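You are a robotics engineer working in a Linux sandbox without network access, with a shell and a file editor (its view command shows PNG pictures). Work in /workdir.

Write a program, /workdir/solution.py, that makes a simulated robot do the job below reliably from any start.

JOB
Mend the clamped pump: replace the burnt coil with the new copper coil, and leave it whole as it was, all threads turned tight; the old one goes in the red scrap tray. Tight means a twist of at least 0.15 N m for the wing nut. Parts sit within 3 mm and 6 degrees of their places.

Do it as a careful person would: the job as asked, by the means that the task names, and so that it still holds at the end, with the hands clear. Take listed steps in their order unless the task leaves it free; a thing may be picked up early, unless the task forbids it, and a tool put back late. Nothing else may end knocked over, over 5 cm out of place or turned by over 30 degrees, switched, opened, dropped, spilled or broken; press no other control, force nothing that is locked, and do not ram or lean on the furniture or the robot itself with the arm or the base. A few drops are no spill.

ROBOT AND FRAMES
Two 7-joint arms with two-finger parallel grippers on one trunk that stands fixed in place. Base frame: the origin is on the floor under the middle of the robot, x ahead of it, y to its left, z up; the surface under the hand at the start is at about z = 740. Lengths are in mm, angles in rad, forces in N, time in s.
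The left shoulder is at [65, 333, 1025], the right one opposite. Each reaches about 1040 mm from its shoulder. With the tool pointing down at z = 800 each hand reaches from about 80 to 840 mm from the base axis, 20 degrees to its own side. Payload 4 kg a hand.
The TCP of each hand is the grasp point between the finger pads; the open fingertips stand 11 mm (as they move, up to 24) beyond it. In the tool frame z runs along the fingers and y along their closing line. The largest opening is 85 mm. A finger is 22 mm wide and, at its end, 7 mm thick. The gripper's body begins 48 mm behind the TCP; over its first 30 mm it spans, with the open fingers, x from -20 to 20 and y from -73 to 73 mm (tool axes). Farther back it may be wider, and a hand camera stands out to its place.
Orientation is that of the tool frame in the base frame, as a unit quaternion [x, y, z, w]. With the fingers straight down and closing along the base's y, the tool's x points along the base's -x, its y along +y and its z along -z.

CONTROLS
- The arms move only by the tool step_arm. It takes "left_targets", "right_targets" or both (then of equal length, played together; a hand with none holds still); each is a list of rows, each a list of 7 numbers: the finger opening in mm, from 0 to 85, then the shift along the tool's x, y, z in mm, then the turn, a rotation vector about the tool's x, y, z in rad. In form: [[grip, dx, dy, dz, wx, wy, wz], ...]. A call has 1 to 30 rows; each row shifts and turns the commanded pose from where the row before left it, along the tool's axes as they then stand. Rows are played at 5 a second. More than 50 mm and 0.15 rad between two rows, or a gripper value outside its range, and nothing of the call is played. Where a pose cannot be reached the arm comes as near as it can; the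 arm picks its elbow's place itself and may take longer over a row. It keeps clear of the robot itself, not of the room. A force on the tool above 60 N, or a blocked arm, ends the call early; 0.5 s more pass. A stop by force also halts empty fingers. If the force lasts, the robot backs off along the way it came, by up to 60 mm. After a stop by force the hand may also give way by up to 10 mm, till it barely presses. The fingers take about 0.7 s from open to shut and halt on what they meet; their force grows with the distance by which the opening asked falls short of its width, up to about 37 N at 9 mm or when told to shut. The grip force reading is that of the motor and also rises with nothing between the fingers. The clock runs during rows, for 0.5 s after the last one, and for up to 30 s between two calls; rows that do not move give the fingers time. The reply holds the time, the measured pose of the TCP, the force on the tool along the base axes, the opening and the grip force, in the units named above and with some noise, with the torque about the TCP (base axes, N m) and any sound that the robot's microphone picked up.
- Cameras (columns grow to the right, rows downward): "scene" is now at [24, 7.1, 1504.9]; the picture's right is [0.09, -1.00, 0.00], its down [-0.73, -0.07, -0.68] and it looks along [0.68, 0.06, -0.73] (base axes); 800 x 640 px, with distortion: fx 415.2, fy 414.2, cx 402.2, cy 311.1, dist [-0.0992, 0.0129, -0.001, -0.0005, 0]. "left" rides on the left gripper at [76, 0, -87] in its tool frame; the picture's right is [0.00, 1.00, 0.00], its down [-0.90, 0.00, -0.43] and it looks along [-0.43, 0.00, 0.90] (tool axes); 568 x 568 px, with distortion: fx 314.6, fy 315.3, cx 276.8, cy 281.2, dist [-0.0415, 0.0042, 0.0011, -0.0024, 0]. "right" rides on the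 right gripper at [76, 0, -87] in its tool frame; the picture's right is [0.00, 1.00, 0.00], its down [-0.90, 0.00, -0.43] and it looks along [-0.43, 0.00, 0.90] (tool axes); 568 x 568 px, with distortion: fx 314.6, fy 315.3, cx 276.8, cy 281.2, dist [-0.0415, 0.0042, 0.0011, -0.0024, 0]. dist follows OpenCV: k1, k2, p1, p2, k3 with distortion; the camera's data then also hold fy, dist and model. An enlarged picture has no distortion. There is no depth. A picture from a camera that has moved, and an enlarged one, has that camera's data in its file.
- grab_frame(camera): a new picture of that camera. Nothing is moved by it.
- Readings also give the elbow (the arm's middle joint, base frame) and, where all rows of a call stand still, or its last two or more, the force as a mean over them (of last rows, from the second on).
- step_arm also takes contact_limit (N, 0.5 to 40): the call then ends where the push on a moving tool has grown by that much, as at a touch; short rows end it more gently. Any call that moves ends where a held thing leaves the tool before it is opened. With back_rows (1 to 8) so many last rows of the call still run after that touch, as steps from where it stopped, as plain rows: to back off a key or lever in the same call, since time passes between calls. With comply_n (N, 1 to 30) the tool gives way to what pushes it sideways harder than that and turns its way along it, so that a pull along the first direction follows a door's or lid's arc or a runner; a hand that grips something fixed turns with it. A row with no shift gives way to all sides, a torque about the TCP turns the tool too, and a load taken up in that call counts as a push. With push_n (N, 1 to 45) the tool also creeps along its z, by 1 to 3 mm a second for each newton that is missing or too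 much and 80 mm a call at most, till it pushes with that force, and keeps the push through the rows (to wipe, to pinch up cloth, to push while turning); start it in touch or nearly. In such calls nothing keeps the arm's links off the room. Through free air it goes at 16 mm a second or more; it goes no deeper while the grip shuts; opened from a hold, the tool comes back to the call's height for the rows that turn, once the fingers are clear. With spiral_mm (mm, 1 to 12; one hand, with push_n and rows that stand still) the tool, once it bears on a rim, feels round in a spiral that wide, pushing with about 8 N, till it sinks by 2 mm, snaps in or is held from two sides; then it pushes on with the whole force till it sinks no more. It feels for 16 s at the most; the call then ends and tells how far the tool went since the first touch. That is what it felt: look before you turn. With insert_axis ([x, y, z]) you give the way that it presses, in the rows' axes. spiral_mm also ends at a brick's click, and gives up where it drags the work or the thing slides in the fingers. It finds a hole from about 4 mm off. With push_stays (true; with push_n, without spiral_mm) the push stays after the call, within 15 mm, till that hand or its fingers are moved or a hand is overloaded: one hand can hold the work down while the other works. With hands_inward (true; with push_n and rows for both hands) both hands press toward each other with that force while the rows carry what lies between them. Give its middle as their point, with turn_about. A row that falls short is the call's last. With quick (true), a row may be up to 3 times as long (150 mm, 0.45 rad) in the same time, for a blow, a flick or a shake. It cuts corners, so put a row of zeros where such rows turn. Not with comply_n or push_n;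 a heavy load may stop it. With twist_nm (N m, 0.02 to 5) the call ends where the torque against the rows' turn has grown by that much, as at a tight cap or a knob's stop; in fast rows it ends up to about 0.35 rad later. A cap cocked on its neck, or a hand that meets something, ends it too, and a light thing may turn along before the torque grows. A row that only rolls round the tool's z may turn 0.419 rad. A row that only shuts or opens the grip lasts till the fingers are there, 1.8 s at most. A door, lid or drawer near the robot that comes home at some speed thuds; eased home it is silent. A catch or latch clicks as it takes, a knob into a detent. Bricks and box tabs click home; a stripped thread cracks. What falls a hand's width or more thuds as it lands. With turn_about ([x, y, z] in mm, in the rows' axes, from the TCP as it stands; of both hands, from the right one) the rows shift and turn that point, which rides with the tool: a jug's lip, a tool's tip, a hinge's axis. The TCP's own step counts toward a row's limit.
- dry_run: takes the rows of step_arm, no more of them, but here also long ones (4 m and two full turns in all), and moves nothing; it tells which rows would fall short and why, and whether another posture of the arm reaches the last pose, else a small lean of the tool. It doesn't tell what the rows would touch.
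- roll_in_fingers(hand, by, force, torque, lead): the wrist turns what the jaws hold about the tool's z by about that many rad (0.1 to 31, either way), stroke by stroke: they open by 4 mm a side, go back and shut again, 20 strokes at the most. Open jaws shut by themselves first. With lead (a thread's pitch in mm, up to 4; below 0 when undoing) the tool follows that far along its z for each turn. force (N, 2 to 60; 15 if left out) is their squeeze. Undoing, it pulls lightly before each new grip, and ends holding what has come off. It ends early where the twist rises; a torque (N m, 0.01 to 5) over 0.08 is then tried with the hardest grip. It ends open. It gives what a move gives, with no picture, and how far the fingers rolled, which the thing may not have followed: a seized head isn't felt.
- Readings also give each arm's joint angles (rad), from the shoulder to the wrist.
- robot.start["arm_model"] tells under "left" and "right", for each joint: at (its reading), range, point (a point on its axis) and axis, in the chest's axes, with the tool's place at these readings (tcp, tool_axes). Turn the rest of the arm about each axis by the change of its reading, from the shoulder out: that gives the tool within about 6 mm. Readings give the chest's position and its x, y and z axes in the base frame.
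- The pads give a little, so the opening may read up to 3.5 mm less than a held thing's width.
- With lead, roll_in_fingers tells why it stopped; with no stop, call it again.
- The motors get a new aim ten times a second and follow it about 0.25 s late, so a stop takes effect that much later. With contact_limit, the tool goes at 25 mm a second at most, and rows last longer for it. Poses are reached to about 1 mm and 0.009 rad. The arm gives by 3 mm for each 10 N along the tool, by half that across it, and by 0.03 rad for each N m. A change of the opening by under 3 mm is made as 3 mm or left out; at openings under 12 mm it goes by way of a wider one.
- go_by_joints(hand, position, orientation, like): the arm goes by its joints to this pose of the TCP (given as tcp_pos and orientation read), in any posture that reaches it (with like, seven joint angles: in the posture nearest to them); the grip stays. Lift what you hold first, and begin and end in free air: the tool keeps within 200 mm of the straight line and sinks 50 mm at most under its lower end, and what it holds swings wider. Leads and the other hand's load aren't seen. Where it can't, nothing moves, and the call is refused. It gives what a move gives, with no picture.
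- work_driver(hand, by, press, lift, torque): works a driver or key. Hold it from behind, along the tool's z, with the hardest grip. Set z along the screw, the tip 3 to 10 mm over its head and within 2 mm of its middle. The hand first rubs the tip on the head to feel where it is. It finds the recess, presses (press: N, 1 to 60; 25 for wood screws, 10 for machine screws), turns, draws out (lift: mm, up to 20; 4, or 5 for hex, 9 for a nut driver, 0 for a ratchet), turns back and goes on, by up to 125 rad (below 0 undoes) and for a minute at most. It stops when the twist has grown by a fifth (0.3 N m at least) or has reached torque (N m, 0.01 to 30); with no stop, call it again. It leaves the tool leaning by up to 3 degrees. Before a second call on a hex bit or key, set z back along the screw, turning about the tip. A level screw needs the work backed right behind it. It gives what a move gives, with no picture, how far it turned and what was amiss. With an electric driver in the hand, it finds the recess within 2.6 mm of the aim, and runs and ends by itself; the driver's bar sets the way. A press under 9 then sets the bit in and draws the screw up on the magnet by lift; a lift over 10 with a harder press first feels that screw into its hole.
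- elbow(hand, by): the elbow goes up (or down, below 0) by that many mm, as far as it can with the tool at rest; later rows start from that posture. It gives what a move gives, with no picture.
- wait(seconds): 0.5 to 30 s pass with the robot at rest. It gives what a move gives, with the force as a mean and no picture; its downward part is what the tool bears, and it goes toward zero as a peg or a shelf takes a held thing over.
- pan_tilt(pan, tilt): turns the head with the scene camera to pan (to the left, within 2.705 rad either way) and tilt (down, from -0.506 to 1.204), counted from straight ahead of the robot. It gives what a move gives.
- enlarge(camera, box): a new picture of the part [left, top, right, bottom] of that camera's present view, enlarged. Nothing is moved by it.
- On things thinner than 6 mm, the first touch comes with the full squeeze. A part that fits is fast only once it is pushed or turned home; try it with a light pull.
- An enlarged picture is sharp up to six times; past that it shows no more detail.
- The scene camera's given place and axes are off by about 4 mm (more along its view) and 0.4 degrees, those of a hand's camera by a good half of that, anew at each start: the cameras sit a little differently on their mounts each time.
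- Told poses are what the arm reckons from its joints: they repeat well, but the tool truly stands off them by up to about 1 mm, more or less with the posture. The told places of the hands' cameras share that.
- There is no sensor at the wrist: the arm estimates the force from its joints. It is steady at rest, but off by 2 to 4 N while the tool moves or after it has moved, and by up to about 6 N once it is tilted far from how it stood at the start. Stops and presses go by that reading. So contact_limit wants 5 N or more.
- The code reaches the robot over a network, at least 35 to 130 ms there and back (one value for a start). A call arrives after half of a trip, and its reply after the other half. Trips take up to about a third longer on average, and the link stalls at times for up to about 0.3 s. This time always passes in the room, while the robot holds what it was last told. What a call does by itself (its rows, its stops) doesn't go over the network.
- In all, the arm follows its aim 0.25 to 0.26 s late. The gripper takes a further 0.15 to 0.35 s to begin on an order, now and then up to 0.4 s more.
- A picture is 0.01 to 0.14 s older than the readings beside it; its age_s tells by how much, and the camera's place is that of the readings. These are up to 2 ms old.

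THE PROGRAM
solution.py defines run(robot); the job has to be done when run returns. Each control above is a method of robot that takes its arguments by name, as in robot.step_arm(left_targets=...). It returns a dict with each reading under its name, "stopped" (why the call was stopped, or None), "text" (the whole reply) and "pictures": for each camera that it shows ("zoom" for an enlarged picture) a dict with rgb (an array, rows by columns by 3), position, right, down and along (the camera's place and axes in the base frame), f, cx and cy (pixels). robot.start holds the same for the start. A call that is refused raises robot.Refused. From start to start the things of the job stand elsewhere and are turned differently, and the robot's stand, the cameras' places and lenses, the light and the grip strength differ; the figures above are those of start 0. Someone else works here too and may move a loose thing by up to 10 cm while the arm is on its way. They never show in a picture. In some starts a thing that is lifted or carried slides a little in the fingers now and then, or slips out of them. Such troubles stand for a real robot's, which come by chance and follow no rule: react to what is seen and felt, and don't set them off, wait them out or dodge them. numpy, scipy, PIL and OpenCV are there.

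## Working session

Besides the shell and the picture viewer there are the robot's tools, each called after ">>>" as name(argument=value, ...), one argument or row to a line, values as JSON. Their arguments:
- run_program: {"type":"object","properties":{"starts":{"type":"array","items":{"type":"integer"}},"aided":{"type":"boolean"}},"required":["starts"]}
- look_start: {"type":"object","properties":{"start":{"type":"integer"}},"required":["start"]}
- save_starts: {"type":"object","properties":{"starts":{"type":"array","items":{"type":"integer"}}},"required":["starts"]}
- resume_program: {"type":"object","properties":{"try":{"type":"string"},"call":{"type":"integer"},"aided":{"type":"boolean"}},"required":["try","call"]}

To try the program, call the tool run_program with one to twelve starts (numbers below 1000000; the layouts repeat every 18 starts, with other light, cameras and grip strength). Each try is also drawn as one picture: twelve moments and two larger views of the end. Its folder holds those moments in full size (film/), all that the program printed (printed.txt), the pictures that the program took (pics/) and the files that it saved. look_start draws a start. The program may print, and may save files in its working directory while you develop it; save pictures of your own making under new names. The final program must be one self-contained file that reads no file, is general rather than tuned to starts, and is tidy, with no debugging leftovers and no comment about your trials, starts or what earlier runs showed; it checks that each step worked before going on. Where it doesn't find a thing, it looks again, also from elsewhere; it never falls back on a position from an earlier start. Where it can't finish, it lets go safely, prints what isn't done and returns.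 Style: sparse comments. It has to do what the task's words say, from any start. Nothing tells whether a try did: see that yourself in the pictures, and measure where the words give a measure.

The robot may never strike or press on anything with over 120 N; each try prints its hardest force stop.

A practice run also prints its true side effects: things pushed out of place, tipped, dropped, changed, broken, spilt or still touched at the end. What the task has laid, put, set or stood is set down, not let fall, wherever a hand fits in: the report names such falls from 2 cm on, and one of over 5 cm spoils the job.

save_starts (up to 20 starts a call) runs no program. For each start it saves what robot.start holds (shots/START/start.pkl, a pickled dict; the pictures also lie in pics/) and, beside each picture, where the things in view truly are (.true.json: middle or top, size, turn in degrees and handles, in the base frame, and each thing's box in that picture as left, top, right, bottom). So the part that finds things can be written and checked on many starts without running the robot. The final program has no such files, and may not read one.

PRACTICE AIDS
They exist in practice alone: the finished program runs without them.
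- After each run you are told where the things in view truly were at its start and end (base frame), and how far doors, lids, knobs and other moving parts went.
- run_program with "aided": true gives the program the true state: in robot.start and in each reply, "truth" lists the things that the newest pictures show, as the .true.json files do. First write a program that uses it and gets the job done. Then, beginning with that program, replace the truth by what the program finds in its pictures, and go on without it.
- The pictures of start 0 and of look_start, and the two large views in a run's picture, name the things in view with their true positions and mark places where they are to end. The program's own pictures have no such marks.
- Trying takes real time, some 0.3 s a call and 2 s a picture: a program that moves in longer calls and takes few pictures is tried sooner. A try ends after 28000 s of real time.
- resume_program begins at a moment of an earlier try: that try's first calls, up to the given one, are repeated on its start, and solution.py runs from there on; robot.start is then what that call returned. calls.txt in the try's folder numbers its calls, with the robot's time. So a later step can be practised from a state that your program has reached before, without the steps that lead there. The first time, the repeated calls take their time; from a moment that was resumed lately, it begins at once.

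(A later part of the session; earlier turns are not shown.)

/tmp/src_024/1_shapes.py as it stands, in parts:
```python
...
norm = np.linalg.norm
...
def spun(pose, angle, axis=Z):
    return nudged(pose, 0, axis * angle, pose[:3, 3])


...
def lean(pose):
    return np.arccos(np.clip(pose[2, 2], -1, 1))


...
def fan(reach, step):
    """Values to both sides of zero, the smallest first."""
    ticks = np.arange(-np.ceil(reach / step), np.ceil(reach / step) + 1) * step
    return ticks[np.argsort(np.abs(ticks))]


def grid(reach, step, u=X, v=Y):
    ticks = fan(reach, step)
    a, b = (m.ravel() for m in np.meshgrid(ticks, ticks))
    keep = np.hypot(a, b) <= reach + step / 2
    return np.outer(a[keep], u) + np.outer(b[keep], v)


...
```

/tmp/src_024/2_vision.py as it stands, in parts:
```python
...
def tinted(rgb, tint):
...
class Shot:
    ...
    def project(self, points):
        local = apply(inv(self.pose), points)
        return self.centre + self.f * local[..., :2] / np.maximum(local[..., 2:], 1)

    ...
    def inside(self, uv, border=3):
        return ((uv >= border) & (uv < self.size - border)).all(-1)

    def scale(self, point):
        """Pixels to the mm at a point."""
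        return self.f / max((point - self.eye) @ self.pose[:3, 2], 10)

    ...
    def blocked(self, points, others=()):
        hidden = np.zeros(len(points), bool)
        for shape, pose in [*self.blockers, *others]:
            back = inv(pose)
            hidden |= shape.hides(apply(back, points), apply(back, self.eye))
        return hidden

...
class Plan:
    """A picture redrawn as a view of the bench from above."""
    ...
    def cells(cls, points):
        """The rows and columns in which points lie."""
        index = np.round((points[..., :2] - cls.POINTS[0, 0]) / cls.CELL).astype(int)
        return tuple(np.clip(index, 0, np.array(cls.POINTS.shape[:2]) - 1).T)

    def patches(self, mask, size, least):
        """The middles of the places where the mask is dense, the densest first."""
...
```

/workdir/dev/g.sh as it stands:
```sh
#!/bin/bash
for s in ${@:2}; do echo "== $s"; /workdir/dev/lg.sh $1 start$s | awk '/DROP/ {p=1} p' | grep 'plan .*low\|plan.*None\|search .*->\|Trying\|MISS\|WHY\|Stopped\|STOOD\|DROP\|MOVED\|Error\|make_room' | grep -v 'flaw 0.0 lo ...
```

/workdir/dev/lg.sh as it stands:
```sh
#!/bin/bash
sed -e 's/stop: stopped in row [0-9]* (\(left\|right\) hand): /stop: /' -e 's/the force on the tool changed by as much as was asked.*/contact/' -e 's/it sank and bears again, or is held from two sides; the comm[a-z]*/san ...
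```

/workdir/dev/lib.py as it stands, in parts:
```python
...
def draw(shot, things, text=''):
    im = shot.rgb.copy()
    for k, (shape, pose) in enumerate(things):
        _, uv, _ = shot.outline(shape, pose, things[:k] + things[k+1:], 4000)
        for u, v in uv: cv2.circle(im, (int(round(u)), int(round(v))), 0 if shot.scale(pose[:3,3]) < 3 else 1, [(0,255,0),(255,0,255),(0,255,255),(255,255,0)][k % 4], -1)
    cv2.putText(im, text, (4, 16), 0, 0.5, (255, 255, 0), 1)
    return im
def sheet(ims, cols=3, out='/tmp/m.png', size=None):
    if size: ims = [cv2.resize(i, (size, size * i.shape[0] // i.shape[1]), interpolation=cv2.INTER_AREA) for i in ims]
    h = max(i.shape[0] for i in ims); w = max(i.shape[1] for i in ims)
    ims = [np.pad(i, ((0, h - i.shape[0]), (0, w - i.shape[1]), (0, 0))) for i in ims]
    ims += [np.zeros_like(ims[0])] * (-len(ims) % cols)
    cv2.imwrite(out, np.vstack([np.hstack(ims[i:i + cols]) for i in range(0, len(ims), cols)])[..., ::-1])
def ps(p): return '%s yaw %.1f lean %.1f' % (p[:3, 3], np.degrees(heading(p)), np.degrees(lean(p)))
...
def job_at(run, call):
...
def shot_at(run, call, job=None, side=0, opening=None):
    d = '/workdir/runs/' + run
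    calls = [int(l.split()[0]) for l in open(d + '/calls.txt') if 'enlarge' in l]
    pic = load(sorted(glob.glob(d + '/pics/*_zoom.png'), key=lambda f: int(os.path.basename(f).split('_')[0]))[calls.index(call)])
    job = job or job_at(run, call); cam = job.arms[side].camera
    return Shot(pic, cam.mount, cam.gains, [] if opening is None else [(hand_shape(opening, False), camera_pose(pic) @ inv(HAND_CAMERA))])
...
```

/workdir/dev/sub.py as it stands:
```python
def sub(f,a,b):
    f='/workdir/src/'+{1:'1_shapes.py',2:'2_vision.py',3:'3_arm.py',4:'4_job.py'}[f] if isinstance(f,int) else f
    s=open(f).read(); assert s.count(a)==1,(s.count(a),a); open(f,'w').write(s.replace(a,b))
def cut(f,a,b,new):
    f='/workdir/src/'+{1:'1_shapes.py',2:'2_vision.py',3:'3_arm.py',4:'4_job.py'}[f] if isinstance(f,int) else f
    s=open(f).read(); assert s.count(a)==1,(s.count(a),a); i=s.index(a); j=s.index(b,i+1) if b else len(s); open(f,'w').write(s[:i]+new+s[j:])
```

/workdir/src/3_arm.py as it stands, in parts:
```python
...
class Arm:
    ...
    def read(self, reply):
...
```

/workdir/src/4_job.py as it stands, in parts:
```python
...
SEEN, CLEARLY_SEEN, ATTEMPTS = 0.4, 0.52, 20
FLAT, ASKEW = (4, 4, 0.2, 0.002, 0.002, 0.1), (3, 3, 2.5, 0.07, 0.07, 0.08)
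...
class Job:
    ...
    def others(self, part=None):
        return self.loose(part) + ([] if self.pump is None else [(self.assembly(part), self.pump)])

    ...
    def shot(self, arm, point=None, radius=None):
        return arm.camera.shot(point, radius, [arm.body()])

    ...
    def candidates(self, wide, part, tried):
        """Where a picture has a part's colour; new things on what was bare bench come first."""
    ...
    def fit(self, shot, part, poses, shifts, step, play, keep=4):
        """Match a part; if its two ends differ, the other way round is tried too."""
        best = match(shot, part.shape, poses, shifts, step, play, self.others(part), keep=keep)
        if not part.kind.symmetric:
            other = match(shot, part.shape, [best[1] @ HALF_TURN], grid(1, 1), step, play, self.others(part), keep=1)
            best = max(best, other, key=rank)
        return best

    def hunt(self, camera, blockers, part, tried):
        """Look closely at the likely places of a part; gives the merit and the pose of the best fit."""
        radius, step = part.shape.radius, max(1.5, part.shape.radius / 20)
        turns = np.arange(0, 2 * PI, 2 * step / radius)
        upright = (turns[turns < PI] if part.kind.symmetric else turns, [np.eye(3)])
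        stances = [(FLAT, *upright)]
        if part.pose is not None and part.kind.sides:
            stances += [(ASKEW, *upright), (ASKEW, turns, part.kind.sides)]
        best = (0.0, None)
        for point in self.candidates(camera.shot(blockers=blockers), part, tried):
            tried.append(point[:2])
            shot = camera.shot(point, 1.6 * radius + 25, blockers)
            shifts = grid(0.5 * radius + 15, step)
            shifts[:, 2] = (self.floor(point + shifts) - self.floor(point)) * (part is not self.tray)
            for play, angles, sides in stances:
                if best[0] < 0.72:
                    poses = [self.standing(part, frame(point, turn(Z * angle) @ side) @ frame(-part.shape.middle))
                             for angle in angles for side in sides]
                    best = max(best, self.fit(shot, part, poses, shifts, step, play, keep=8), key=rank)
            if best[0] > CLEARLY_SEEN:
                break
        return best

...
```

```bash
cd /workdir; dev/g.sh 030 2 8 13 16 | grep -v 'the fingers missed\|w30.1 flaw 3.2 low 1 slant -16 roll -\?0 -> lean 0' | sed -e 's/search nut -> bench \[[^]]*\]/S/' -e 's/plan nut //' -e 's/TRUE \[[^]]*\]/T/' | cut -c1-200
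```

```text
== 2
156 DROP 0
161 S y68.6 l119.9 T y67.0 t120
161 right w30.2 flaw 5.2 low 1 slant -16 roll -0 -> lean 35
178 MISS width 19.5 for 30.2 T y67.0 t90
183 S y-36.2 l89.4 T y67.0 t90
183 right w29.5 flaw 6.5 low 1 slant -32 roll -0 -> lean 17
206 STOOD after 2 in 97 s T y226.0 t0
225 DROP 1
234 S y29.6 l120.2 T y27.0 t120
234 right w30.2 flaw 4.9 low 1 slant -16 roll 0 -> lean 35
the nut slipped out of the fingers
265 S y-89.7 l88.7 T y161.0 t90
265 left w29.2 flaw 7.6 low 1 slant -0 roll 0 -> lean 35
281 MISS width 12.5 for 29.2 T y171.0 t120
286 S y165.4 l120.4 T y171.0 t120
286 left w19.2 flaw 12.0 low 1 slant -32 roll 0 -> lean 24
300 MISS width 0.0 for 19.2 T y99.0 t90
305 S y-153.0 l92.4 T y99.0 t90
305 left w29.8 flaw 6.7 low 1 slant 0 roll -0 -> lean 28
324 MISS width 12.8 for 29.8 T y62.0 t0
329 S y-117.8 l0.0 T y62.0 t0
329 STOOD after 4 in 192 s T y62.0 t0
329 left w29.6 flaw 5.6 low 1 slant -16 roll 0 -> lean 0
351 DROP 2
359 S y-156.6 l90.6 T y95.0 t90
359 right w29.1 flaw 8.3 low 1 slant 32 roll -0 -> lean 24
the nut slipped out of the fingers
390 S y0.3 l90.2 T y109.0 t90
390 right w30.1 flaw 7.0 low 1 slant 0 roll 0 -> lean 26
406 MISS width 12.5 for 30.1 T y61.0 t0
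411 S y61.3 l0.0 T y61.0 t0
411 STOOD after 2 in 126 s T y61.0 t0
433 DROP 3
438 S y13.5 l90.3 T y120.0 t90
438 right w29.7 flaw 6.4 low 1 slant -16 roll 1 -> lean 17
456 MISS width 12.8 for 29.7 T y99.0 t0
461 S y99.7 l0.0 T y99.0 t0
461 STOOD after 1 in 50 s T y99.0 t0
483 DROP 4
490 S y-159.4 l0.0 T y200.0 t0
490 STOOD after 0 in 10 s T y200.0 t0
509 DROP 5
514 S y-64.8 l120.1 T y-64.0 t120
514 right w30.2 flaw 5.0 low 1 slant -16 roll 0 -> lean 35
529 MISS width 0.0 for 30.2 T y2.0 t90
534 S y-105.2 l90.6 T y2.0 t90
534 right w29.8 flaw 7.7 low 1 slant -16 roll 2 -> lean 17
557 STOOD after 2 in 87 s T y45.0 t0
== 8
130 DROP 0
137 S y48.5 l121.3 T y46.0 t120
137 right w30.2 flaw 5.2 low 1 slant -16 roll -1 -> lean 36
171 MISS width 20.0 for 30.2 T y-53.0 t90
179 S y53.1 l90.0 T y-53.0 t90
179 left w29.5 flaw 6.4 low 1 slant -0 roll 0 -> lean 21
204 STOOD after 2 in 144 s T y179.0 t0
220 TRUE MOVED new copper coil [ 1. 0. 0. -2.7] since 219
220 DROP 1
227 S y-5.4 l0.0 T y175.0 t0
227 None
227 None
227 left w30.3 flaw 3.1 low 0 slant -0 roll 0 -> lean 0
247 STOOD after 1 in 48 s T y180.0 t0
262 WHY met left at [558.3 148.6 890.4] tool z [ 31.4 79.3 -52.2] x [21.3 47.7 85.2] short [ 1.6 -0.8 -98.2] [ 0.9 -2.6 3.2] j [ 1.1 1. 0.6 1.3 0.5 1.3 -2.1] want [ 0.8 1.1 0. 1.3 0.9
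262 DROP 2
Stopped: the nut is nowhere to be seen. Not done: gym.
== 13
133 DROP 0
138 S y5.4 l97.6 T y-80.0 t90
138 left w30.2 flaw 4.4 low 1 slant -16 roll 0 -> lean 79
156 MISS width 12.7 for 30.2 T y-53.0 t0
172 S y-52.6 l0.0 T y-53.0 t0
172 STOOD after 1 in 97 s T y-53.0 t0
172 left w30.3 flaw 3.3 low 1 slant -16 roll -0 -> lean 0
194 DROP 1
199 S y-6.3 l118.3 T y-4.0 t120
199 left w30.2 flaw 5.1 low 1 slant -16 roll -0 -> lean 33
211 MISS width 0.0 for 30.2 T y-89.0 t90
216 S y19.7 l90.5 T y-89.0 t90
216 left w29.0 flaw 6.6 low 1 slant 0 roll -0 -> lean 22
the nut slipped out of the fingers
315 S y85.6 l179.8 T y-20.0 t180
315 left w13.4 flaw 2.2 low 0 slant -16 roll -0 -> lean 95
336 S y-137.7 l0.0 T y42.0 t0
336 STOOD after 3 in 420 s T y42.0 t0
356 DROP 2
363 S y-122.3 l77.6 T y100.0 t79
363 left w26.4 flaw 6.1 low 1 slant -32 roll 0 -> lean 94
382 MISS width 17.5 for 26.4 T y86.0 t87
387 S y-156.7 l87.2 T y86.0 t87
387 right w11.6 flaw 14.5 low 0 slant -32 roll 19 -> lean 85
402 MISS width 0.0 for 11.6 T y90.0 t86
407 S y-144.0 l80.4 T y90.0 t86
407 right w19.8 flaw 9.5 low 1 slant -32 roll 0 -> lean 82
the nut slipped out of the fingers
427 S y-135.0 l97.3 T y-68.0 t90
427 right w30.3 flaw 5.9 low 1 slant -16 roll 0 -> lean 81
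443 MISS width 12.5 for 30.3 T y6.0 t0
448 S y-173.4 l0.0 T y6.0 t0
448 None
448 None
448 right w13.5 flaw 2.8 low 1 slant -16 roll -0 -> lean 0
474 STOOD after 5 in 239 s T y185.0 t0
496 DROP 3
503 S y13.7 l0.6 T y194.0 t0
503 right w3.2 flaw 0.0 low 0 slant 1 roll 0 -> lean 0
503 STOOD after 0 in 10 s T y194.0 t0
503 right w30.1 flaw 3.2 low 1 slant -16 roll 1 -> lean 0
520 DROP 4
525 S y75.6 l0.0 T y256.0 t0
525 STOOD after 0 in 6 s T y256.0 t0
546 DROP 5
553 S y-23.1 l89.5 T y250.0 t90
553 left w30.0 flaw 4.3 low 1 slant 0 roll 0 -> lean 21
569 MISS width 12.5 for 30.0 T y48.0 t90
574 S y153.7 l90.6 T y48.0 t90
574 right w29.4 flaw 5.4 low 1 slant 0 roll -1 -> lean 22
596 MISS width 3.1 for 29.4 T y49.0 t0
601 S y-131.9 l0.0 T y49.0 t0
601 STOOD after 2 in 106 s T y49.0 t0
== 16
139 DROP 0
146 S y-75.4 l116.7 T y103.0 t120
146 left w30.2 flaw 5.5 low 1 slant -16 roll 0 -> lean 32
159 MISS width 10.4 for 30.2 T y188.0 t90
164 S y-100.1 l90.8 T y188.0 t90
164 left w29.7 flaw 6.3 low 1 slant 0 roll 2 -> lean 22
189 STOOD after 2 in 96 s T y-44.0 t0
209 DROP 1
216 S y2.9 l88.8 T y269.0 t90
216 left w30.1 flaw 6.2 low 1 slant 16 roll -0 -> lean 36
229 MISS width 15.2 for 30.1 T y245.0 t0
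234 S y64.7 l0.0 T y245.0 t0
234 STOOD after 1 in 54 s T y245.0 t0
234 None
250 DROP 2
257 S y57.5 l0.0 T y238.0 t0
257 STOOD after 0 in 14 s T y238.0 t0
275 DROP 3
280 S y-21.6 l89.8 T y86.0 t90
280 left w29.4 flaw 8.2 low 1 slant 32 roll -0 -> lean 23
299 STOOD after 1 in 53 s T y178.0 t0
321 DROP 4
326 S y165.3 l89.8 T y-86.0 t90
326 left w29.3 flaw 6.5 low 1 slant 0 roll -0 -> lean 21
the nut slipped out of the fingers
347 S y43.9 l0.0 T y44.0 t0
347 STOOD after 1 in 61 s T y44.0 t0
365 DROP 5
370 S y-153.3 l89.7 T y101.0 t90
370 left w29.6 flaw 7.3 low 1 slant 48 roll 0 -> lean 0
382 MISS width 7.2 for 29.6 T y88.0 t90
389 S y-166.3 l89.2 T y88.0 t90
389 left w30.2 flaw 9.0 low 1 slant 48 roll 0 -> lean 16
407 MISS width 3.2 for 30.2 T y104.0 t0
414 S y-75.8 l0.0 T y104.0 t0
414 STOOD after 2 in 100 s T y104.0 t0
```

```bash
cd /workdir; dev/lg.sh 030 start8 | awk '$1>=262' | grep -v '^$' | awk '{k=$1; if ($3=="match") {if ($5>m[k]) {m[k]=$5; l[k]=$0}} else print} END {for (k in l) print l[k]}' | sort -n | cut -c1-110 | head -70; echo; dev/lg.sh 030 start13 | awk '$1>=230 && $1<=315' | awk '{k=$1; if ($3=="match") {if ($5>m[k]) {m[k]=$5; l[k]=$0}} else print} END {for (k in l) print l[k]}' | sort -n | cut -c1-130 | head -70
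```

```text
Stopped: the right wing nut is nowhere to be seen. Not done: gym.
Trying again: the fingers missed the right wing nut
Trying again: the right wing nut slipped out of the fingers.
 262 498.4 DROP 2
 262 498.4 WHY met left at [558.3 148.6 890.4] tool z [ 31.4 79.3 -52.2] x [21.3 47.7 85.2] short [ 1.6 -0.8 -
 262 498.4 search right wing nut
 262 498.4 stop: the force on the tool passed its limit at 68 N (the readings 
 263 500.0 stop: ['heard: thud'] 
 267 505.2 match NUT 0.04 (tint 0.17) [565.8 166.8 746.2] y-125.8 l89.6
 268 505.2 match NUT 0.15 (tint 0.22) [565. 137.6 746.4] y-46.8 l92.1
 269 505.2 match NUT 0.22 (tint 0.62) [574.7 76.5 767.4] y-61.5 l171.8
 271 505.2 match NUT 0.16 (tint 0.49) [667.4 76.6 748.7] y121.3 l7.9
 272 505.2 match NUT 0.04 (tint 0.37) [489.5 -19.8 739.7] y-1.6 l0.0
 273 505.2 match NUT 0.15 (tint 0.88) [460.9 -30.9 748.6] y171.0 l104.4
 276 545.0 match NUT 0.05 (tint 0.10) [589.9 143.6 755.9] y179.5 l69.9
 277 545.0 match NUT 0.04 (tint 0.00) [590.9 65.9 756.1] y179.0 l95.9
 278 545.0 match NUT 0.13 (tint 0.33) [653.5 73.7 768. ] y51.7 l177.5
 279 545.0 match NUT 0.10 (tint 0.27) [556.8 218.5 756.2] y98.8 l88.5
 280 545.0 match NUT 0.11 (tint 0.26) [558.8 83.4 755.2] y97.3 l82.8
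 281 545.0 match NUT 0.30 (tint 0.50) [570.5 72. 750.1] y157.0 l8.8
 282 545.0 match NUT 0.07 (tint 0.94) [552.4 453.6 746.2] y118.2 l67.9
 286 584.8 match NUT 0.04 (tint 0.00) [375.8 114.7 739.7] y-1.7 l0.0
 287 584.8 match NUT 0.21 (tint 0.52) [578.1 227.6 767.2] y-123.5 l177.9
 288 584.8 match NUT 0.22 (tint 0.47) [577.2 228.6 766.4] y177.3 l176.4
 290 584.8 match NUT 0.22 (tint 0.48) [578.3 228. 767.4] y-156.6 l177.9
 291 584.8 match NUT 0.11 (tint 0.19) [615.1 77.3 753.8] y-27.6 l63.3
 294 622.2 match NUT 0.02 (tint 0.05) [428.2 215.3 739.7] y101.7 l0.0
 296 622.2 match NUT 0.01 (tint 0.00) [593.6 127.7 755.7] y-88.0 l90.0
 297 622.2 match NUT 0.26 (tint 0.96) [623.9 493.1 749.3] y19.5 l114.5
 298 622.2 match NUT 0.01 (tint 0.04) [195.9 209.2 739.7] y165.4 l0.0
 299 622.2 match NUT 0.01 (tint 0.00) [217.5 125.7 739.7] y0.0 l0.0
 300 622.2 match NUT 0.12 (tint 0.31) [619.2 514.9 739.7] y71.9 l0.0
 303 661.6 match NUT 0.02 (tint 0.00) [576.6 141.8 749.2] y18.4 l0.0
 304 661.6 match NUT 0.29 (tint 0.51) [634.9 -53.3 739.7] y77.3 l0.0
 305 661.6 match NUT 0.03 (tint 0.00) [634.3 417.1 748.8] y-169.8 l117.2
 307 661.6 match NUT 0.04 (tint 0.02) [726.3 419.9 745.3] y-28.0 l66.5
 308 661.6 match NUT 0.22 (tint 0.45) [570.1 71.8 749.2] y53.6 l0.0
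 313 703.3 match NUT 0.14 (tint 0.89) [513.3 -49.6 740.3] y86.0 l1.9
 315 703.3 match NUT 0.11 (tint 0.47) [675. 426.9 739.7] y179.7 l10.7
 317 703.3 match NUT 0.29 (tint 0.97) [633.7 516. 744.1] y130.9 l54.8
 318 703.3 match NUT 0.15 (tint 0.36) [670.7 231. 755. ] y-76.1 l86.8
 321 741.5 match NUT 0.21 (tint 0.59) [565.1 219.9 749.2] y77.5 l0.0
 322 741.5 match NUT 0.10 (tint 0.31) [569.8 68.6 757.3] y100.1 l105.3
 326 741.5 match NUT 0.01 (tint 0.07) [198.1 34.9 739.7] y107.0 l0.0
 327 741.5 match NUT 0.01 (tint 0.00) [211.6 -12.2 739.8] y84.6 l3.4
 330 780.1 match NUT 0.04 (tint 0.21) [558.1 218.9 739.5] y0.7 l3.2
 332 780.1 match NUT 0.14 (tint 0.45) [651.2 447.9 745.6] y-163.8 l67.6
 333 780.1 match NUT 0.03 (tint 0.07) [676. 164.7 757. ] y-106.8 l102.5
 334 780.1 match NUT 0.23 (tint 0.49) [667.6 227.8 749.5] y116.1 l3.1
 335 780.1 match NUT 0.10 (tint 0.76) [710.1 521.3 745. ] y0.4 l85.5
 336 780.1 match NUT 0.30 (tint 0.95) [572.5 559.7 745.6] y-172.1 l62.0
 339 821.4 match NUT 0.06 (tint 0.00) [376.1 23.5 758.5] y-102.4 l177.8
 340 821.4 match NUT 0.13 (tint 0.06) [354.2 27.6 746.4] y5.2 l89.5
 341 821.4 match NUT 0.14 (tint 0.57) [411.3 -37.4 748. ] y-92.5 l68.5
 343 821.4 match NUT 0.04 (tint 0.00) [357.4 -51.5 739.7] y41.2 l0.0
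 344 821.4 match NUT 0.01 (tint 0.12) [228.2 113.1 758.7] y-101.0 l179.5
 345 821.4 match NUT 0.04 (tint 0.41) [215. 104. 745.9] y49.6 l70.1
 347 863.2 END

 232 467.9 shut_on left right wing nut -> 30.0 [429.3 158.6 764. ] j [ 0.3 0.7 -0.2 2. 0.3 0.5 0.8] TRUE [429.0, 163.0] foot 735.0
 233 469.1 set_down left bench
 236 476.9 look_at_load left -> True slid [0. 0. 0.] [-0. -0. 0.] [447.3 -57.1 784. ] y-0.3 l21.6 TRUE [446.0, -60.0] foot 779.0 y
 237 478.6 TRUE SLIDE right wing nut [-13.8 0.5 -18.9] tilt 21 foot 742.0
 237 478.6 search right wing nut
 241 489.9 stop: ['heard: thud'] 
 248 491.6 match NUT 0.08 (tint 0.16) [ 495.8 -191.2 742.4] y-2.4 l3.1
 249 491.6 match NUT 0.03 (tint 0.12) [560.5 43.6 757.2] y95.2 l88.6
 253 532.4 match NUT 0.02 (tint 0.19) [560.2 6. 742.1] y176.1 l3.6
 255 532.4 match NUT 0.13 (tint 0.88) [633.3 -45.5 752.3] y-80.0 l104.5
 257 532.4 match NUT 0.07 (tint 0.00) [565.4 107.1 757.6] y-79.4 l51.7
 266 573.4 match NUT 0.11 (tint 0.00) [226.5 7.7 749.9] y13.2 l89.9
 267 573.4 match NUT 0.07 (tint 0.03) [216.8 -80.8 749. ] y18.5 l92.0
 268 573.4 match NUT 0.25 (tint 0.24) [317.5 177.1 742.3] y149.8 l0.0
 284 665.6 match PUMP 0.81 (tint 0.94) [620.1 50.2 741.6] y-0.2 l0.1
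 287 670.0 match PUMP 0.81 (tint 0.93) [618.8 47.9 741.1] y-0.1 l0.1
 290 674.4 match PUMP 0.81 (tint 0.94) [616.8 49.6 741.1] y-0.2 l0.1
 293 677.8 calibrate right -> [618.6 49.5 740.4] y-0.1 l0.0 [-2. -0.6 0.5] [ 1. 1.6 -0.6]
 293 677.8 match PUMP 0.82 (tint 0.94) [617.1 49.7 741.3] y-0.2 l0.1
 296 682.0 match NUT 0.03 (tint 0.00) [625.2 -46.6 746.7] y-80.3 l65.5
 300 682.0 match NUT 0.01 (tint 0.40) [ 485.4 -233.8 740.4] y-2.3 l0.0
 310 730.9 match NUT 0.01 (tint 0.10) [214.3 88.9 747.6] y-154.0 l69.6
 311 730.9 match NUT 0.20 (tint 0.84) [309.5 177.6 750.9] y-42.7 l123.6
 312 730.9 match NUT 0.02 (tint 0.68) [212.6 156. 746. ] y-166.7 l64.6
 313 730.9 match NUT 0.04 (tint 0.08) [194.6 138.8 740.1] y69.4 l2.5
 314 730.9 match NUT 0.21 (tint 0.89) [191.6 192.8 750.1] y89.9 l106.9
 315 730.9 match NUT 0.74 (tint 0.90) [309.2 178.7 756.9] y-94.4 l179.8
 315 730.9 plan right wing nut -> 792 128 left w13.4 flaw 2.2 low 0 slant -16 roll -0 -> lean 95
 315 730.9 search right wing nut -> bench [309.2 178.7 756.9] y85.6 l179.8 TRUE [309.0, 180.0] foot 740.0 y-20.0 t180
 315 730.9 take left right wing nut
```

```bash
cd /workdir; cat > /tmp/a.py <<'E'
exec(open('/workdir/dev/lib.py').read())
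run='030_start8'
calls = [int(l.split()[0]) for l in open('runs/'+run+'/calls.txt') if 'enlarge' in l and int(l.split()[0])>262]
job = job_at(run, 262); nut = job.nuts[0]; nut.place=None
print(ps(job.new.pose), ps(nut.pose))
ims=[]
for c in calls:
    s = shot_at(run, c, job, 0, 85)
    if s.f > 500: continue
    im = draw(s, job.others(nut), str(c))
    cands = job.candidates(s, nut, [])
    for p in cands: cv2.circle(im, tuple(s.project(p).astype(int).tolist()), 12, (255,0,0), 1)
    uv = s.project(np.array([502,21,749.])).astype(int)
    x0,y0 = np.clip(uv-80,0,s.size-160)
    ims.append(cv2.resize(im[y0:y0+160,x0:x0+160],None,fx=2.5,fy=2.5)); print(c, s.size, uv, [np.round(p[:2]).tolist() for p in cands])
sheet(ims, 5)
E
python3 /tmp/a.py
```

```text
[482.71   8.74 739.97] yaw 31.0 lean 0.0 [567.19 170.85 878.93] yaw -23.1 lean 74.5
266 [568 568] [411 231] [[565.0, 188.0], [565.0, 115.0], [565.0, 88.0], [482.0, 80.0], [658.0, 65.0], [488.0, -20.0], [455.0, -28.0]]
275 [568 568] [206  55] [[562.0, 192.0], [562.0, 140.0], [562.0, 108.0], [565.0, 70.0], [615.0, 65.0], [630.0, 65.0], [552.0, 472.0]]
284 [568 568] [231 360] [[562.0, 165.0], [562.0, 210.0], [638.0, 65.0], [392.0, 128.0], [480.0, -30.0], [448.0, -35.0], [570.0, 235.0]]
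293 [568 568] [545 289] [[568.0, 135.0], [565.0, 210.0], [395.0, 142.0], [470.0, 25.0], [568.0, 170.0], [550.0, 470.0], [640.0, 472.0]]
302 [568 568] [340 236] [[562.0, 162.0], [562.0, 150.0], [562.0, 130.0], [562.0, 118.0], [568.0, 65.0], [628.0, 60.0], [475.0, -18.0]]
311 [568 568] [345 448] [[560.0, 90.0], [458.0, 25.0], [655.0, 342.0], [512.0, -52.0], [698.0, 365.0], [682.0, 405.0], [558.0, 470.0]]
320 [568 568] [120 215] [[560.0, 148.0], [562.0, 230.0], [562.0, 72.0], [602.0, 62.0], [478.0, -18.0], [365.0, -135.0], [332.0, -128.0]]
329 [568 568] [ 594 -124] [[568.0, 152.0], [535.0, 210.0], [562.0, 232.0], [505.0, 235.0], [660.0, 442.0], [562.0, 465.0], [630.0, 498.0]]
338 [568 568] [179 296] [[562.0, 88.0], [572.0, 65.0], [615.0, 65.0], [402.0, 30.0], [448.0, -22.0], [360.0, 30.0], [275.0, 125.0]]
```

View /tmp/m.png

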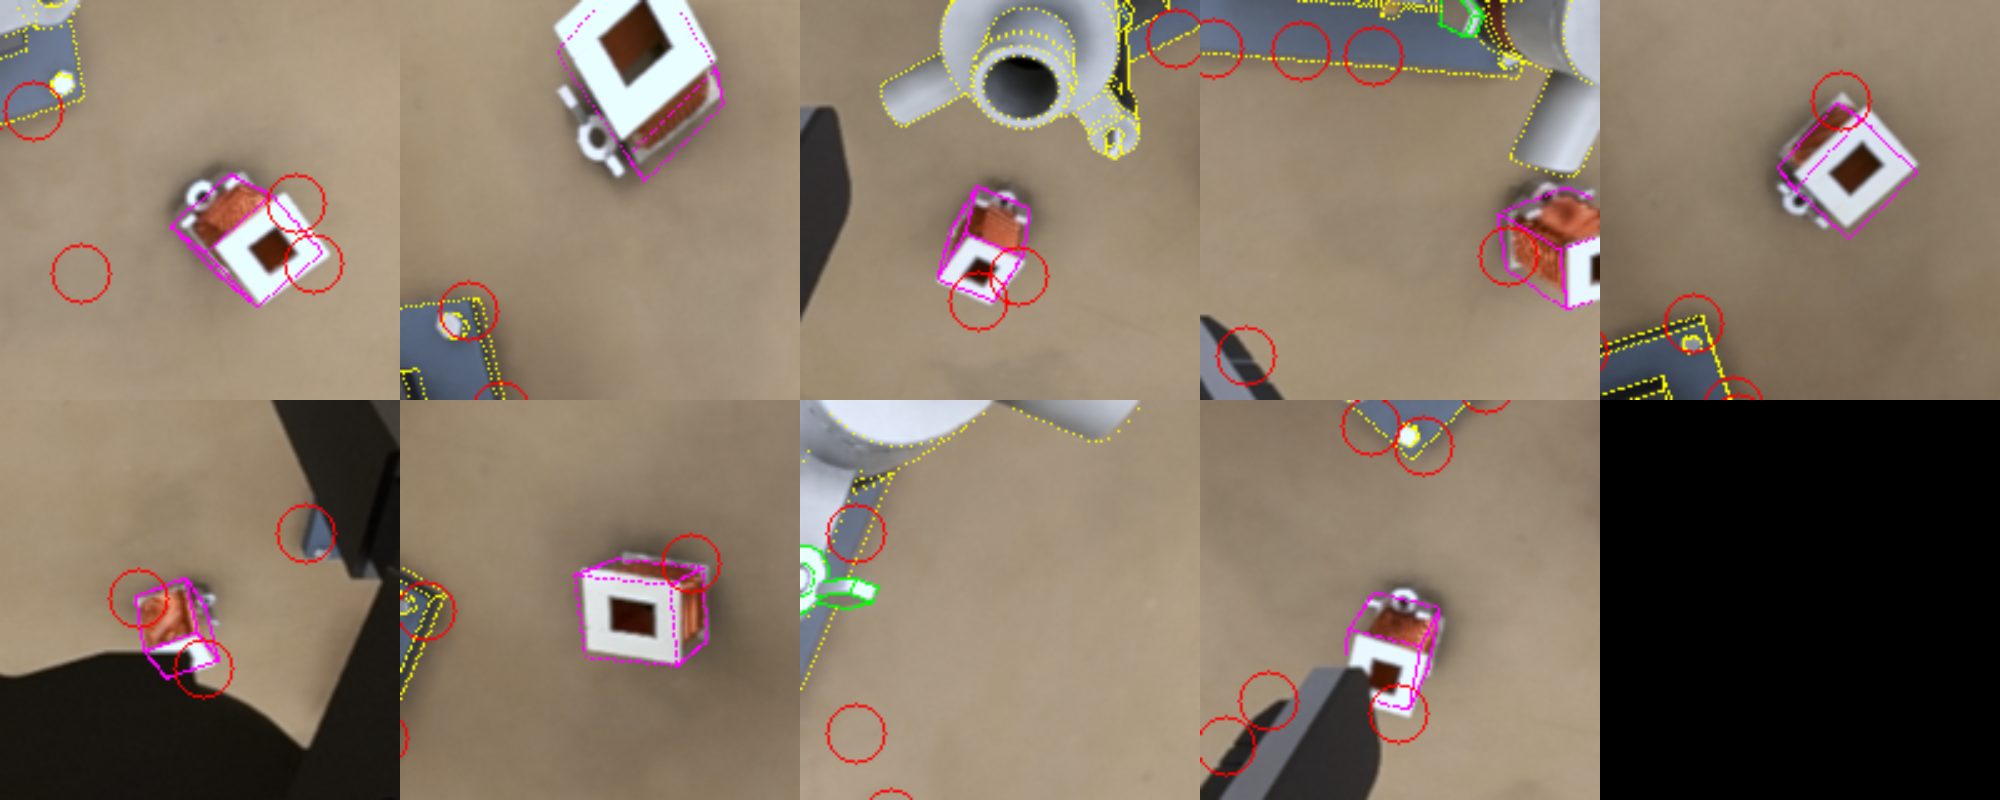

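```bash
cd /workdir; python3 - <<'E'
exec(open('/workdir/dev/sub.py').read())
sub(4, """        best = (0.0, None)
        for point in self.candidates(camera.shot(blockers=blockers), part, tried):
""", """        best, wide = (0.0, None), camera.shot(blockers=blockers)
        self.review(wide)
        for point in self.candidates(wide, part, tried):
""")
sub(4, """    def hunt(self, camera, blockers, part, tried):
""", """    def review(self, wide):
        \"\"\"Measure the larger things on the bench anew; a falling part may have nudged them.\"\"\"
        for part in self.parts:
            if (part.place == 'bench' and part not in self.nuts and lean(part.pose) < 0.05
                    and wide.scale(part.middle) > 0.8 and wide.inside(wide.project(part.middle), 40)):
                poses = [spun(part.pose, angle) for angle in fan(0.2, 0.1)]
                merit, pose = self.fit(wide, part, poses, grid(10, 2), 2, FLAT)
                if merit > CLEARLY_SEEN:
                    part.pose = pose

    def hunt(self, camera, blockers, part, tried):
""")
E
sed -i 's/    im = draw(s, job.others(nut), str(c))/    job.review(s); print(ps(job.new.pose), ps(job.tray.pose)); im = draw(s, job.others(nut), str(c))/' /tmp/a.py; python3 /tmp/a.py
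```

```text
[482.71   8.74 739.97] yaw 31.0 lean 0.0 [567.19 170.85 878.93] yaw -23.1 lean 74.5
[482.37   5.09 739.97] yaw 26.7 lean 0.0 [681.63 -66.22 739.91] yaw 89.9 lean 0.1
266 [568 568] [411 231] [[565.0, 188.0], [565.0, 115.0], [565.0, 88.0], [482.0, 80.0], [658.0, 65.0], [348.0, 28.0], [655.0, 440.0]]
[482.37   5.09 739.97] yaw 26.7 lean 0.0 [681.63 -66.22 739.91] yaw 89.9 lean 0.1
275 [568 568] [206  55] [[562.0, 192.0], [562.0, 140.0], [562.0, 108.0], [565.0, 70.0], [612.0, 65.0], [630.0, 65.0], [552.0, 472.0]]
[482.37   5.09 739.97] yaw 26.7 lean 0.0 [681.63 -66.22 739.91] yaw 89.9 lean 0.1
284 [568 568] [231 360] [[562.0, 165.0], [562.0, 210.0], [638.0, 65.0], [392.0, 128.0], [438.0, -20.0], [570.0, 235.0], [250.0, 195.0]]
[482.37   5.09 739.97] yaw 26.7 lean 0.0 [681.63 -66.22 739.91] yaw 89.9 lean 0.1
293 [568 568] [545 289] [[568.0, 135.0], [565.0, 210.0], [395.0, 142.0], [468.0, 25.0], [568.0, 170.0], [550.0, 470.0], [640.0, 472.0]]
[481.43   3.83 739.98] yaw 26.6 lean 0.0 [679.64 -70.41 739.9 ] yaw 90.2 lean 0.1
302 [568 568] [340 236] [[562.0, 165.0], [565.0, 152.0], [565.0, 140.0], [565.0, 122.0], [565.0, 110.0], [568.0, 65.0], [628.0, 60.0]]
[481.43   3.83 739.98] yaw 26.6 lean 0.0 [679.64 -70.41 739.9 ] yaw 90.2 lean 0.1
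311 [568 568] [345 448] [[560.0, 90.0], [458.0, 25.0], [655.0, 342.0], [698.0, 365.0], [682.0, 405.0], [558.0, 470.0], [325.0, 362.0]]
[481.91   5.33 739.98] yaw 27.6 lean 0.0 [679.64 -70.41 739.9 ] yaw 90.2 lean 0.1
320 [568 568] [120 215] [[560.0, 148.0], [562.0, 230.0], [562.0, 72.0], [602.0, 62.0], [365.0, -135.0], [332.0, -128.0], [208.0, 20.0]]
[481.91   5.33 739.98] yaw 27.6 lean 0.0 [679.64 -70.41 739.9 ] yaw 90.2 lean 0.1
329 [568 568] [ 594 -124] [[568.0, 152.0], [535.0, 210.0], [562.0, 232.0], [505.0, 235.0], [660.0, 442.0], [562.0, 465.0], [630.0, 498.0]]
[481.91   5.33 739.98] yaw 27.6 lean 0.0 [678.99 -70.64 739.87] yaw 90.0 lean 0.1
338 [568 568] [179 296] [[562.0, 88.0], [572.0, 65.0], [612.0, 62.0], [402.0, 30.0], [442.0, -20.0], [360.0, 30.0], [275.0, 125.0]]
```

View /tmp/m.png

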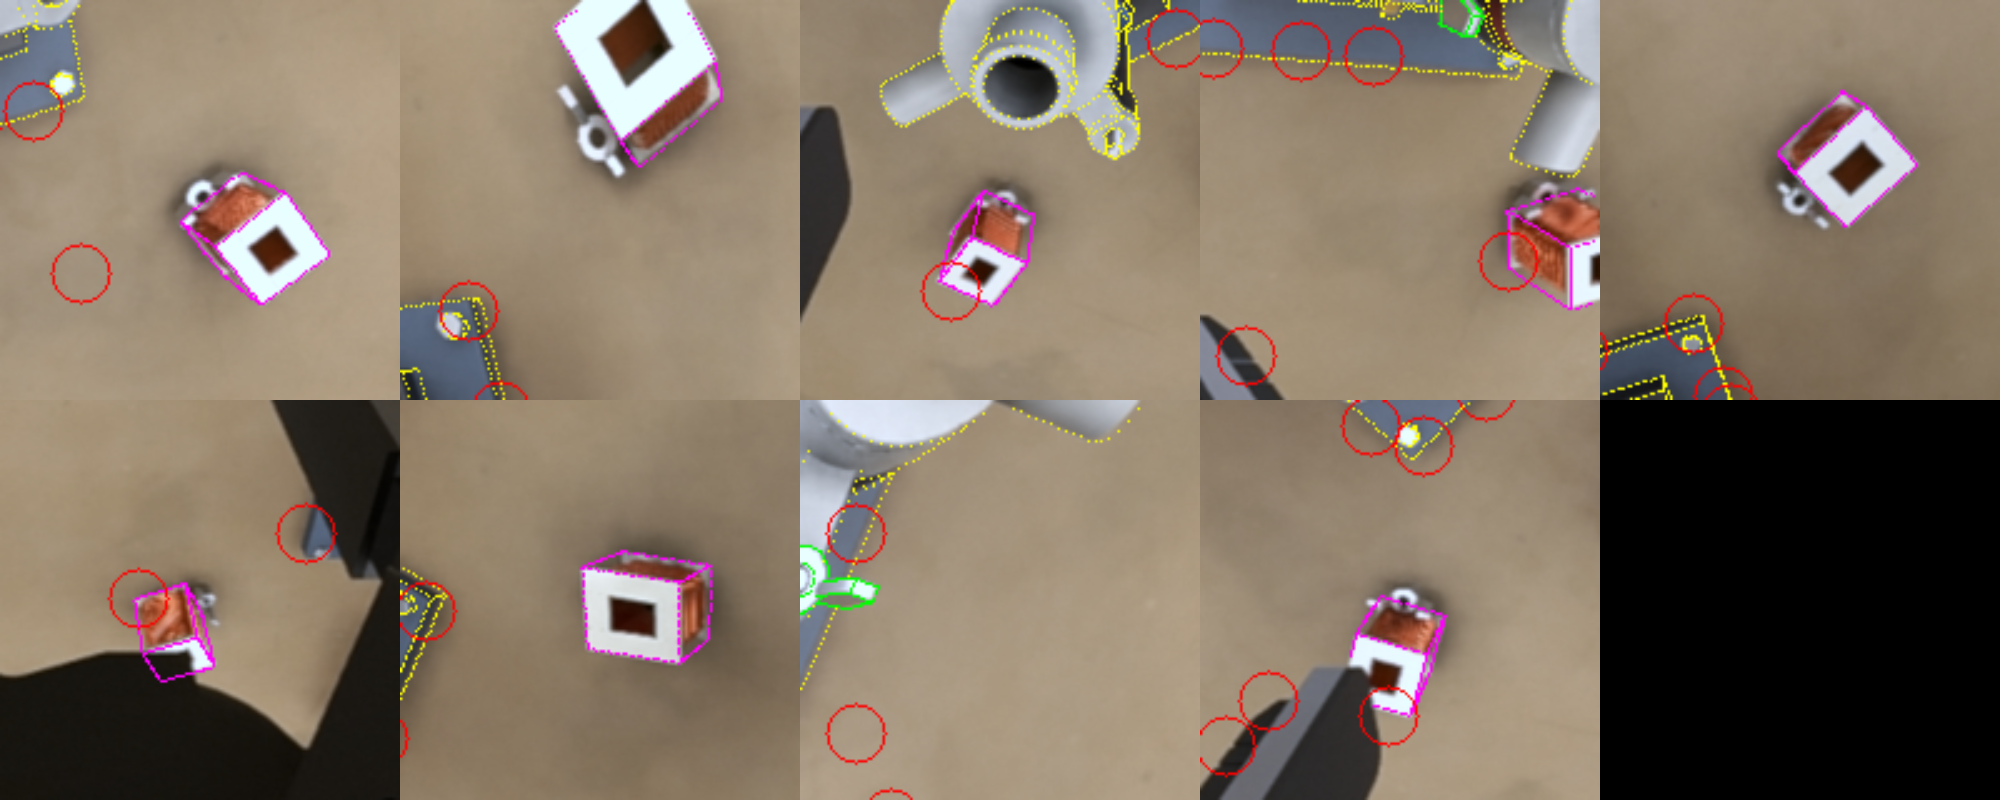

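```bash
cd /workdir; cat > /tmp/b.py <<'E'
exec(open('/workdir/dev/lib.py').read())
run='030_start8'
job = job_at(run, 262); nut = job.nuts[0]; nut.place=None
ims=[]
for c in (266,275,302,338):
    s = shot_at(run, c, job, 0, 85); job.review(s)
    height=job.level+10.5
    plan = Plan(s, height)
    mask = tinted(plan.rgb, 'pale') & plan.shown
    m0=mask.copy()
    for shift in grid(3, 4):
        points = np.c_[Plan.POINTS[mask], np.full(mask.sum(), height)] + shift
        mask[mask] = ~s.blocked(points, job.others(nut))
    density = cv2.GaussianBlur(mask.astype(np.float32), (0, 0), 3)
    print(c, [(p.astype(int).tolist(), round(float(density[Plan.cells(p)]),2)) for p in plan.patches(mask, 21, 0.04) if norm(p-(560,120))<200])
    im = plan.rgb.copy(); im[m0]=(0,0,255); im[mask]=(255,0,0)
    a,b=Plan.cells(np.array([420,-60.])); 
    ims.append(cv2.resize(im[a:a+120,b:b+140][::-1,::-1],None,fx=3.4,fy=3.4,interpolation=0))
sheet(ims,4)
print(len(grid(3,4)), grid(3,4))
E
python3 /tmp/b.py
```

```text
266 [([507, 20], 0.59), ([565, 115], 0.32), ([565, 87], 0.29), ([565, 187], 0.26), ([482, 80], 0.25), ([657, 65], 0.2), ([670, 232], 0.16), ([675, 132], 0.13), ([675, 112], 0.13), ([675, 152], 0.13), ([675, 165], 0.13), ([675, 177], 0.13), ([675, 190], 0.13)]
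275 [([505, 22], 0.42), ([562, 192], 0.26), ([672, 70], 0.25), ([570, 232], 0.21), ([562, 107], 0.21), ([607, 235], 0.19), ([565, 70], 0.16), ([562, 140], 0.15), ([715, 110], 0.14), ([620, 65], 0.13), ([605, 65], 0.13), ([715, 237], 0.09)]
302 [([505, 20], 0.49), ([590, 232], 0.34), ([672, 177], 0.33), ([672, 82], 0.27), ([562, 152], 0.26), ([565, 112], 0.26), ([565, 165], 0.26), ([565, 140], 0.26), ([565, 127], 0.26), ([672, 122], 0.26), ([567, 65], 0.26), ([620, 60], 0.13), ([482, -20], 0.07)]
338 [([507, 20], 0.65), ([572, 65], 0.28), ([612, 62], 0.26), ([562, 87], 0.23), ([675, 90], 0.19), ([675, 225], 0.14), ([675, 185], 0.13), ([675, 137], 0.13), ([675, 150], 0.13), ([675, 162], 0.13), ([637, 235], 0.13), ([402, 30], 0.09), ([442, -22], 0.06)]
5 [[ 0.  0.  0.]
 [-4.  0.  0.]
 [ 4.  0.  0.]
 [ 0. -4.  0.]
 [ 0.  4.  0.]]
```

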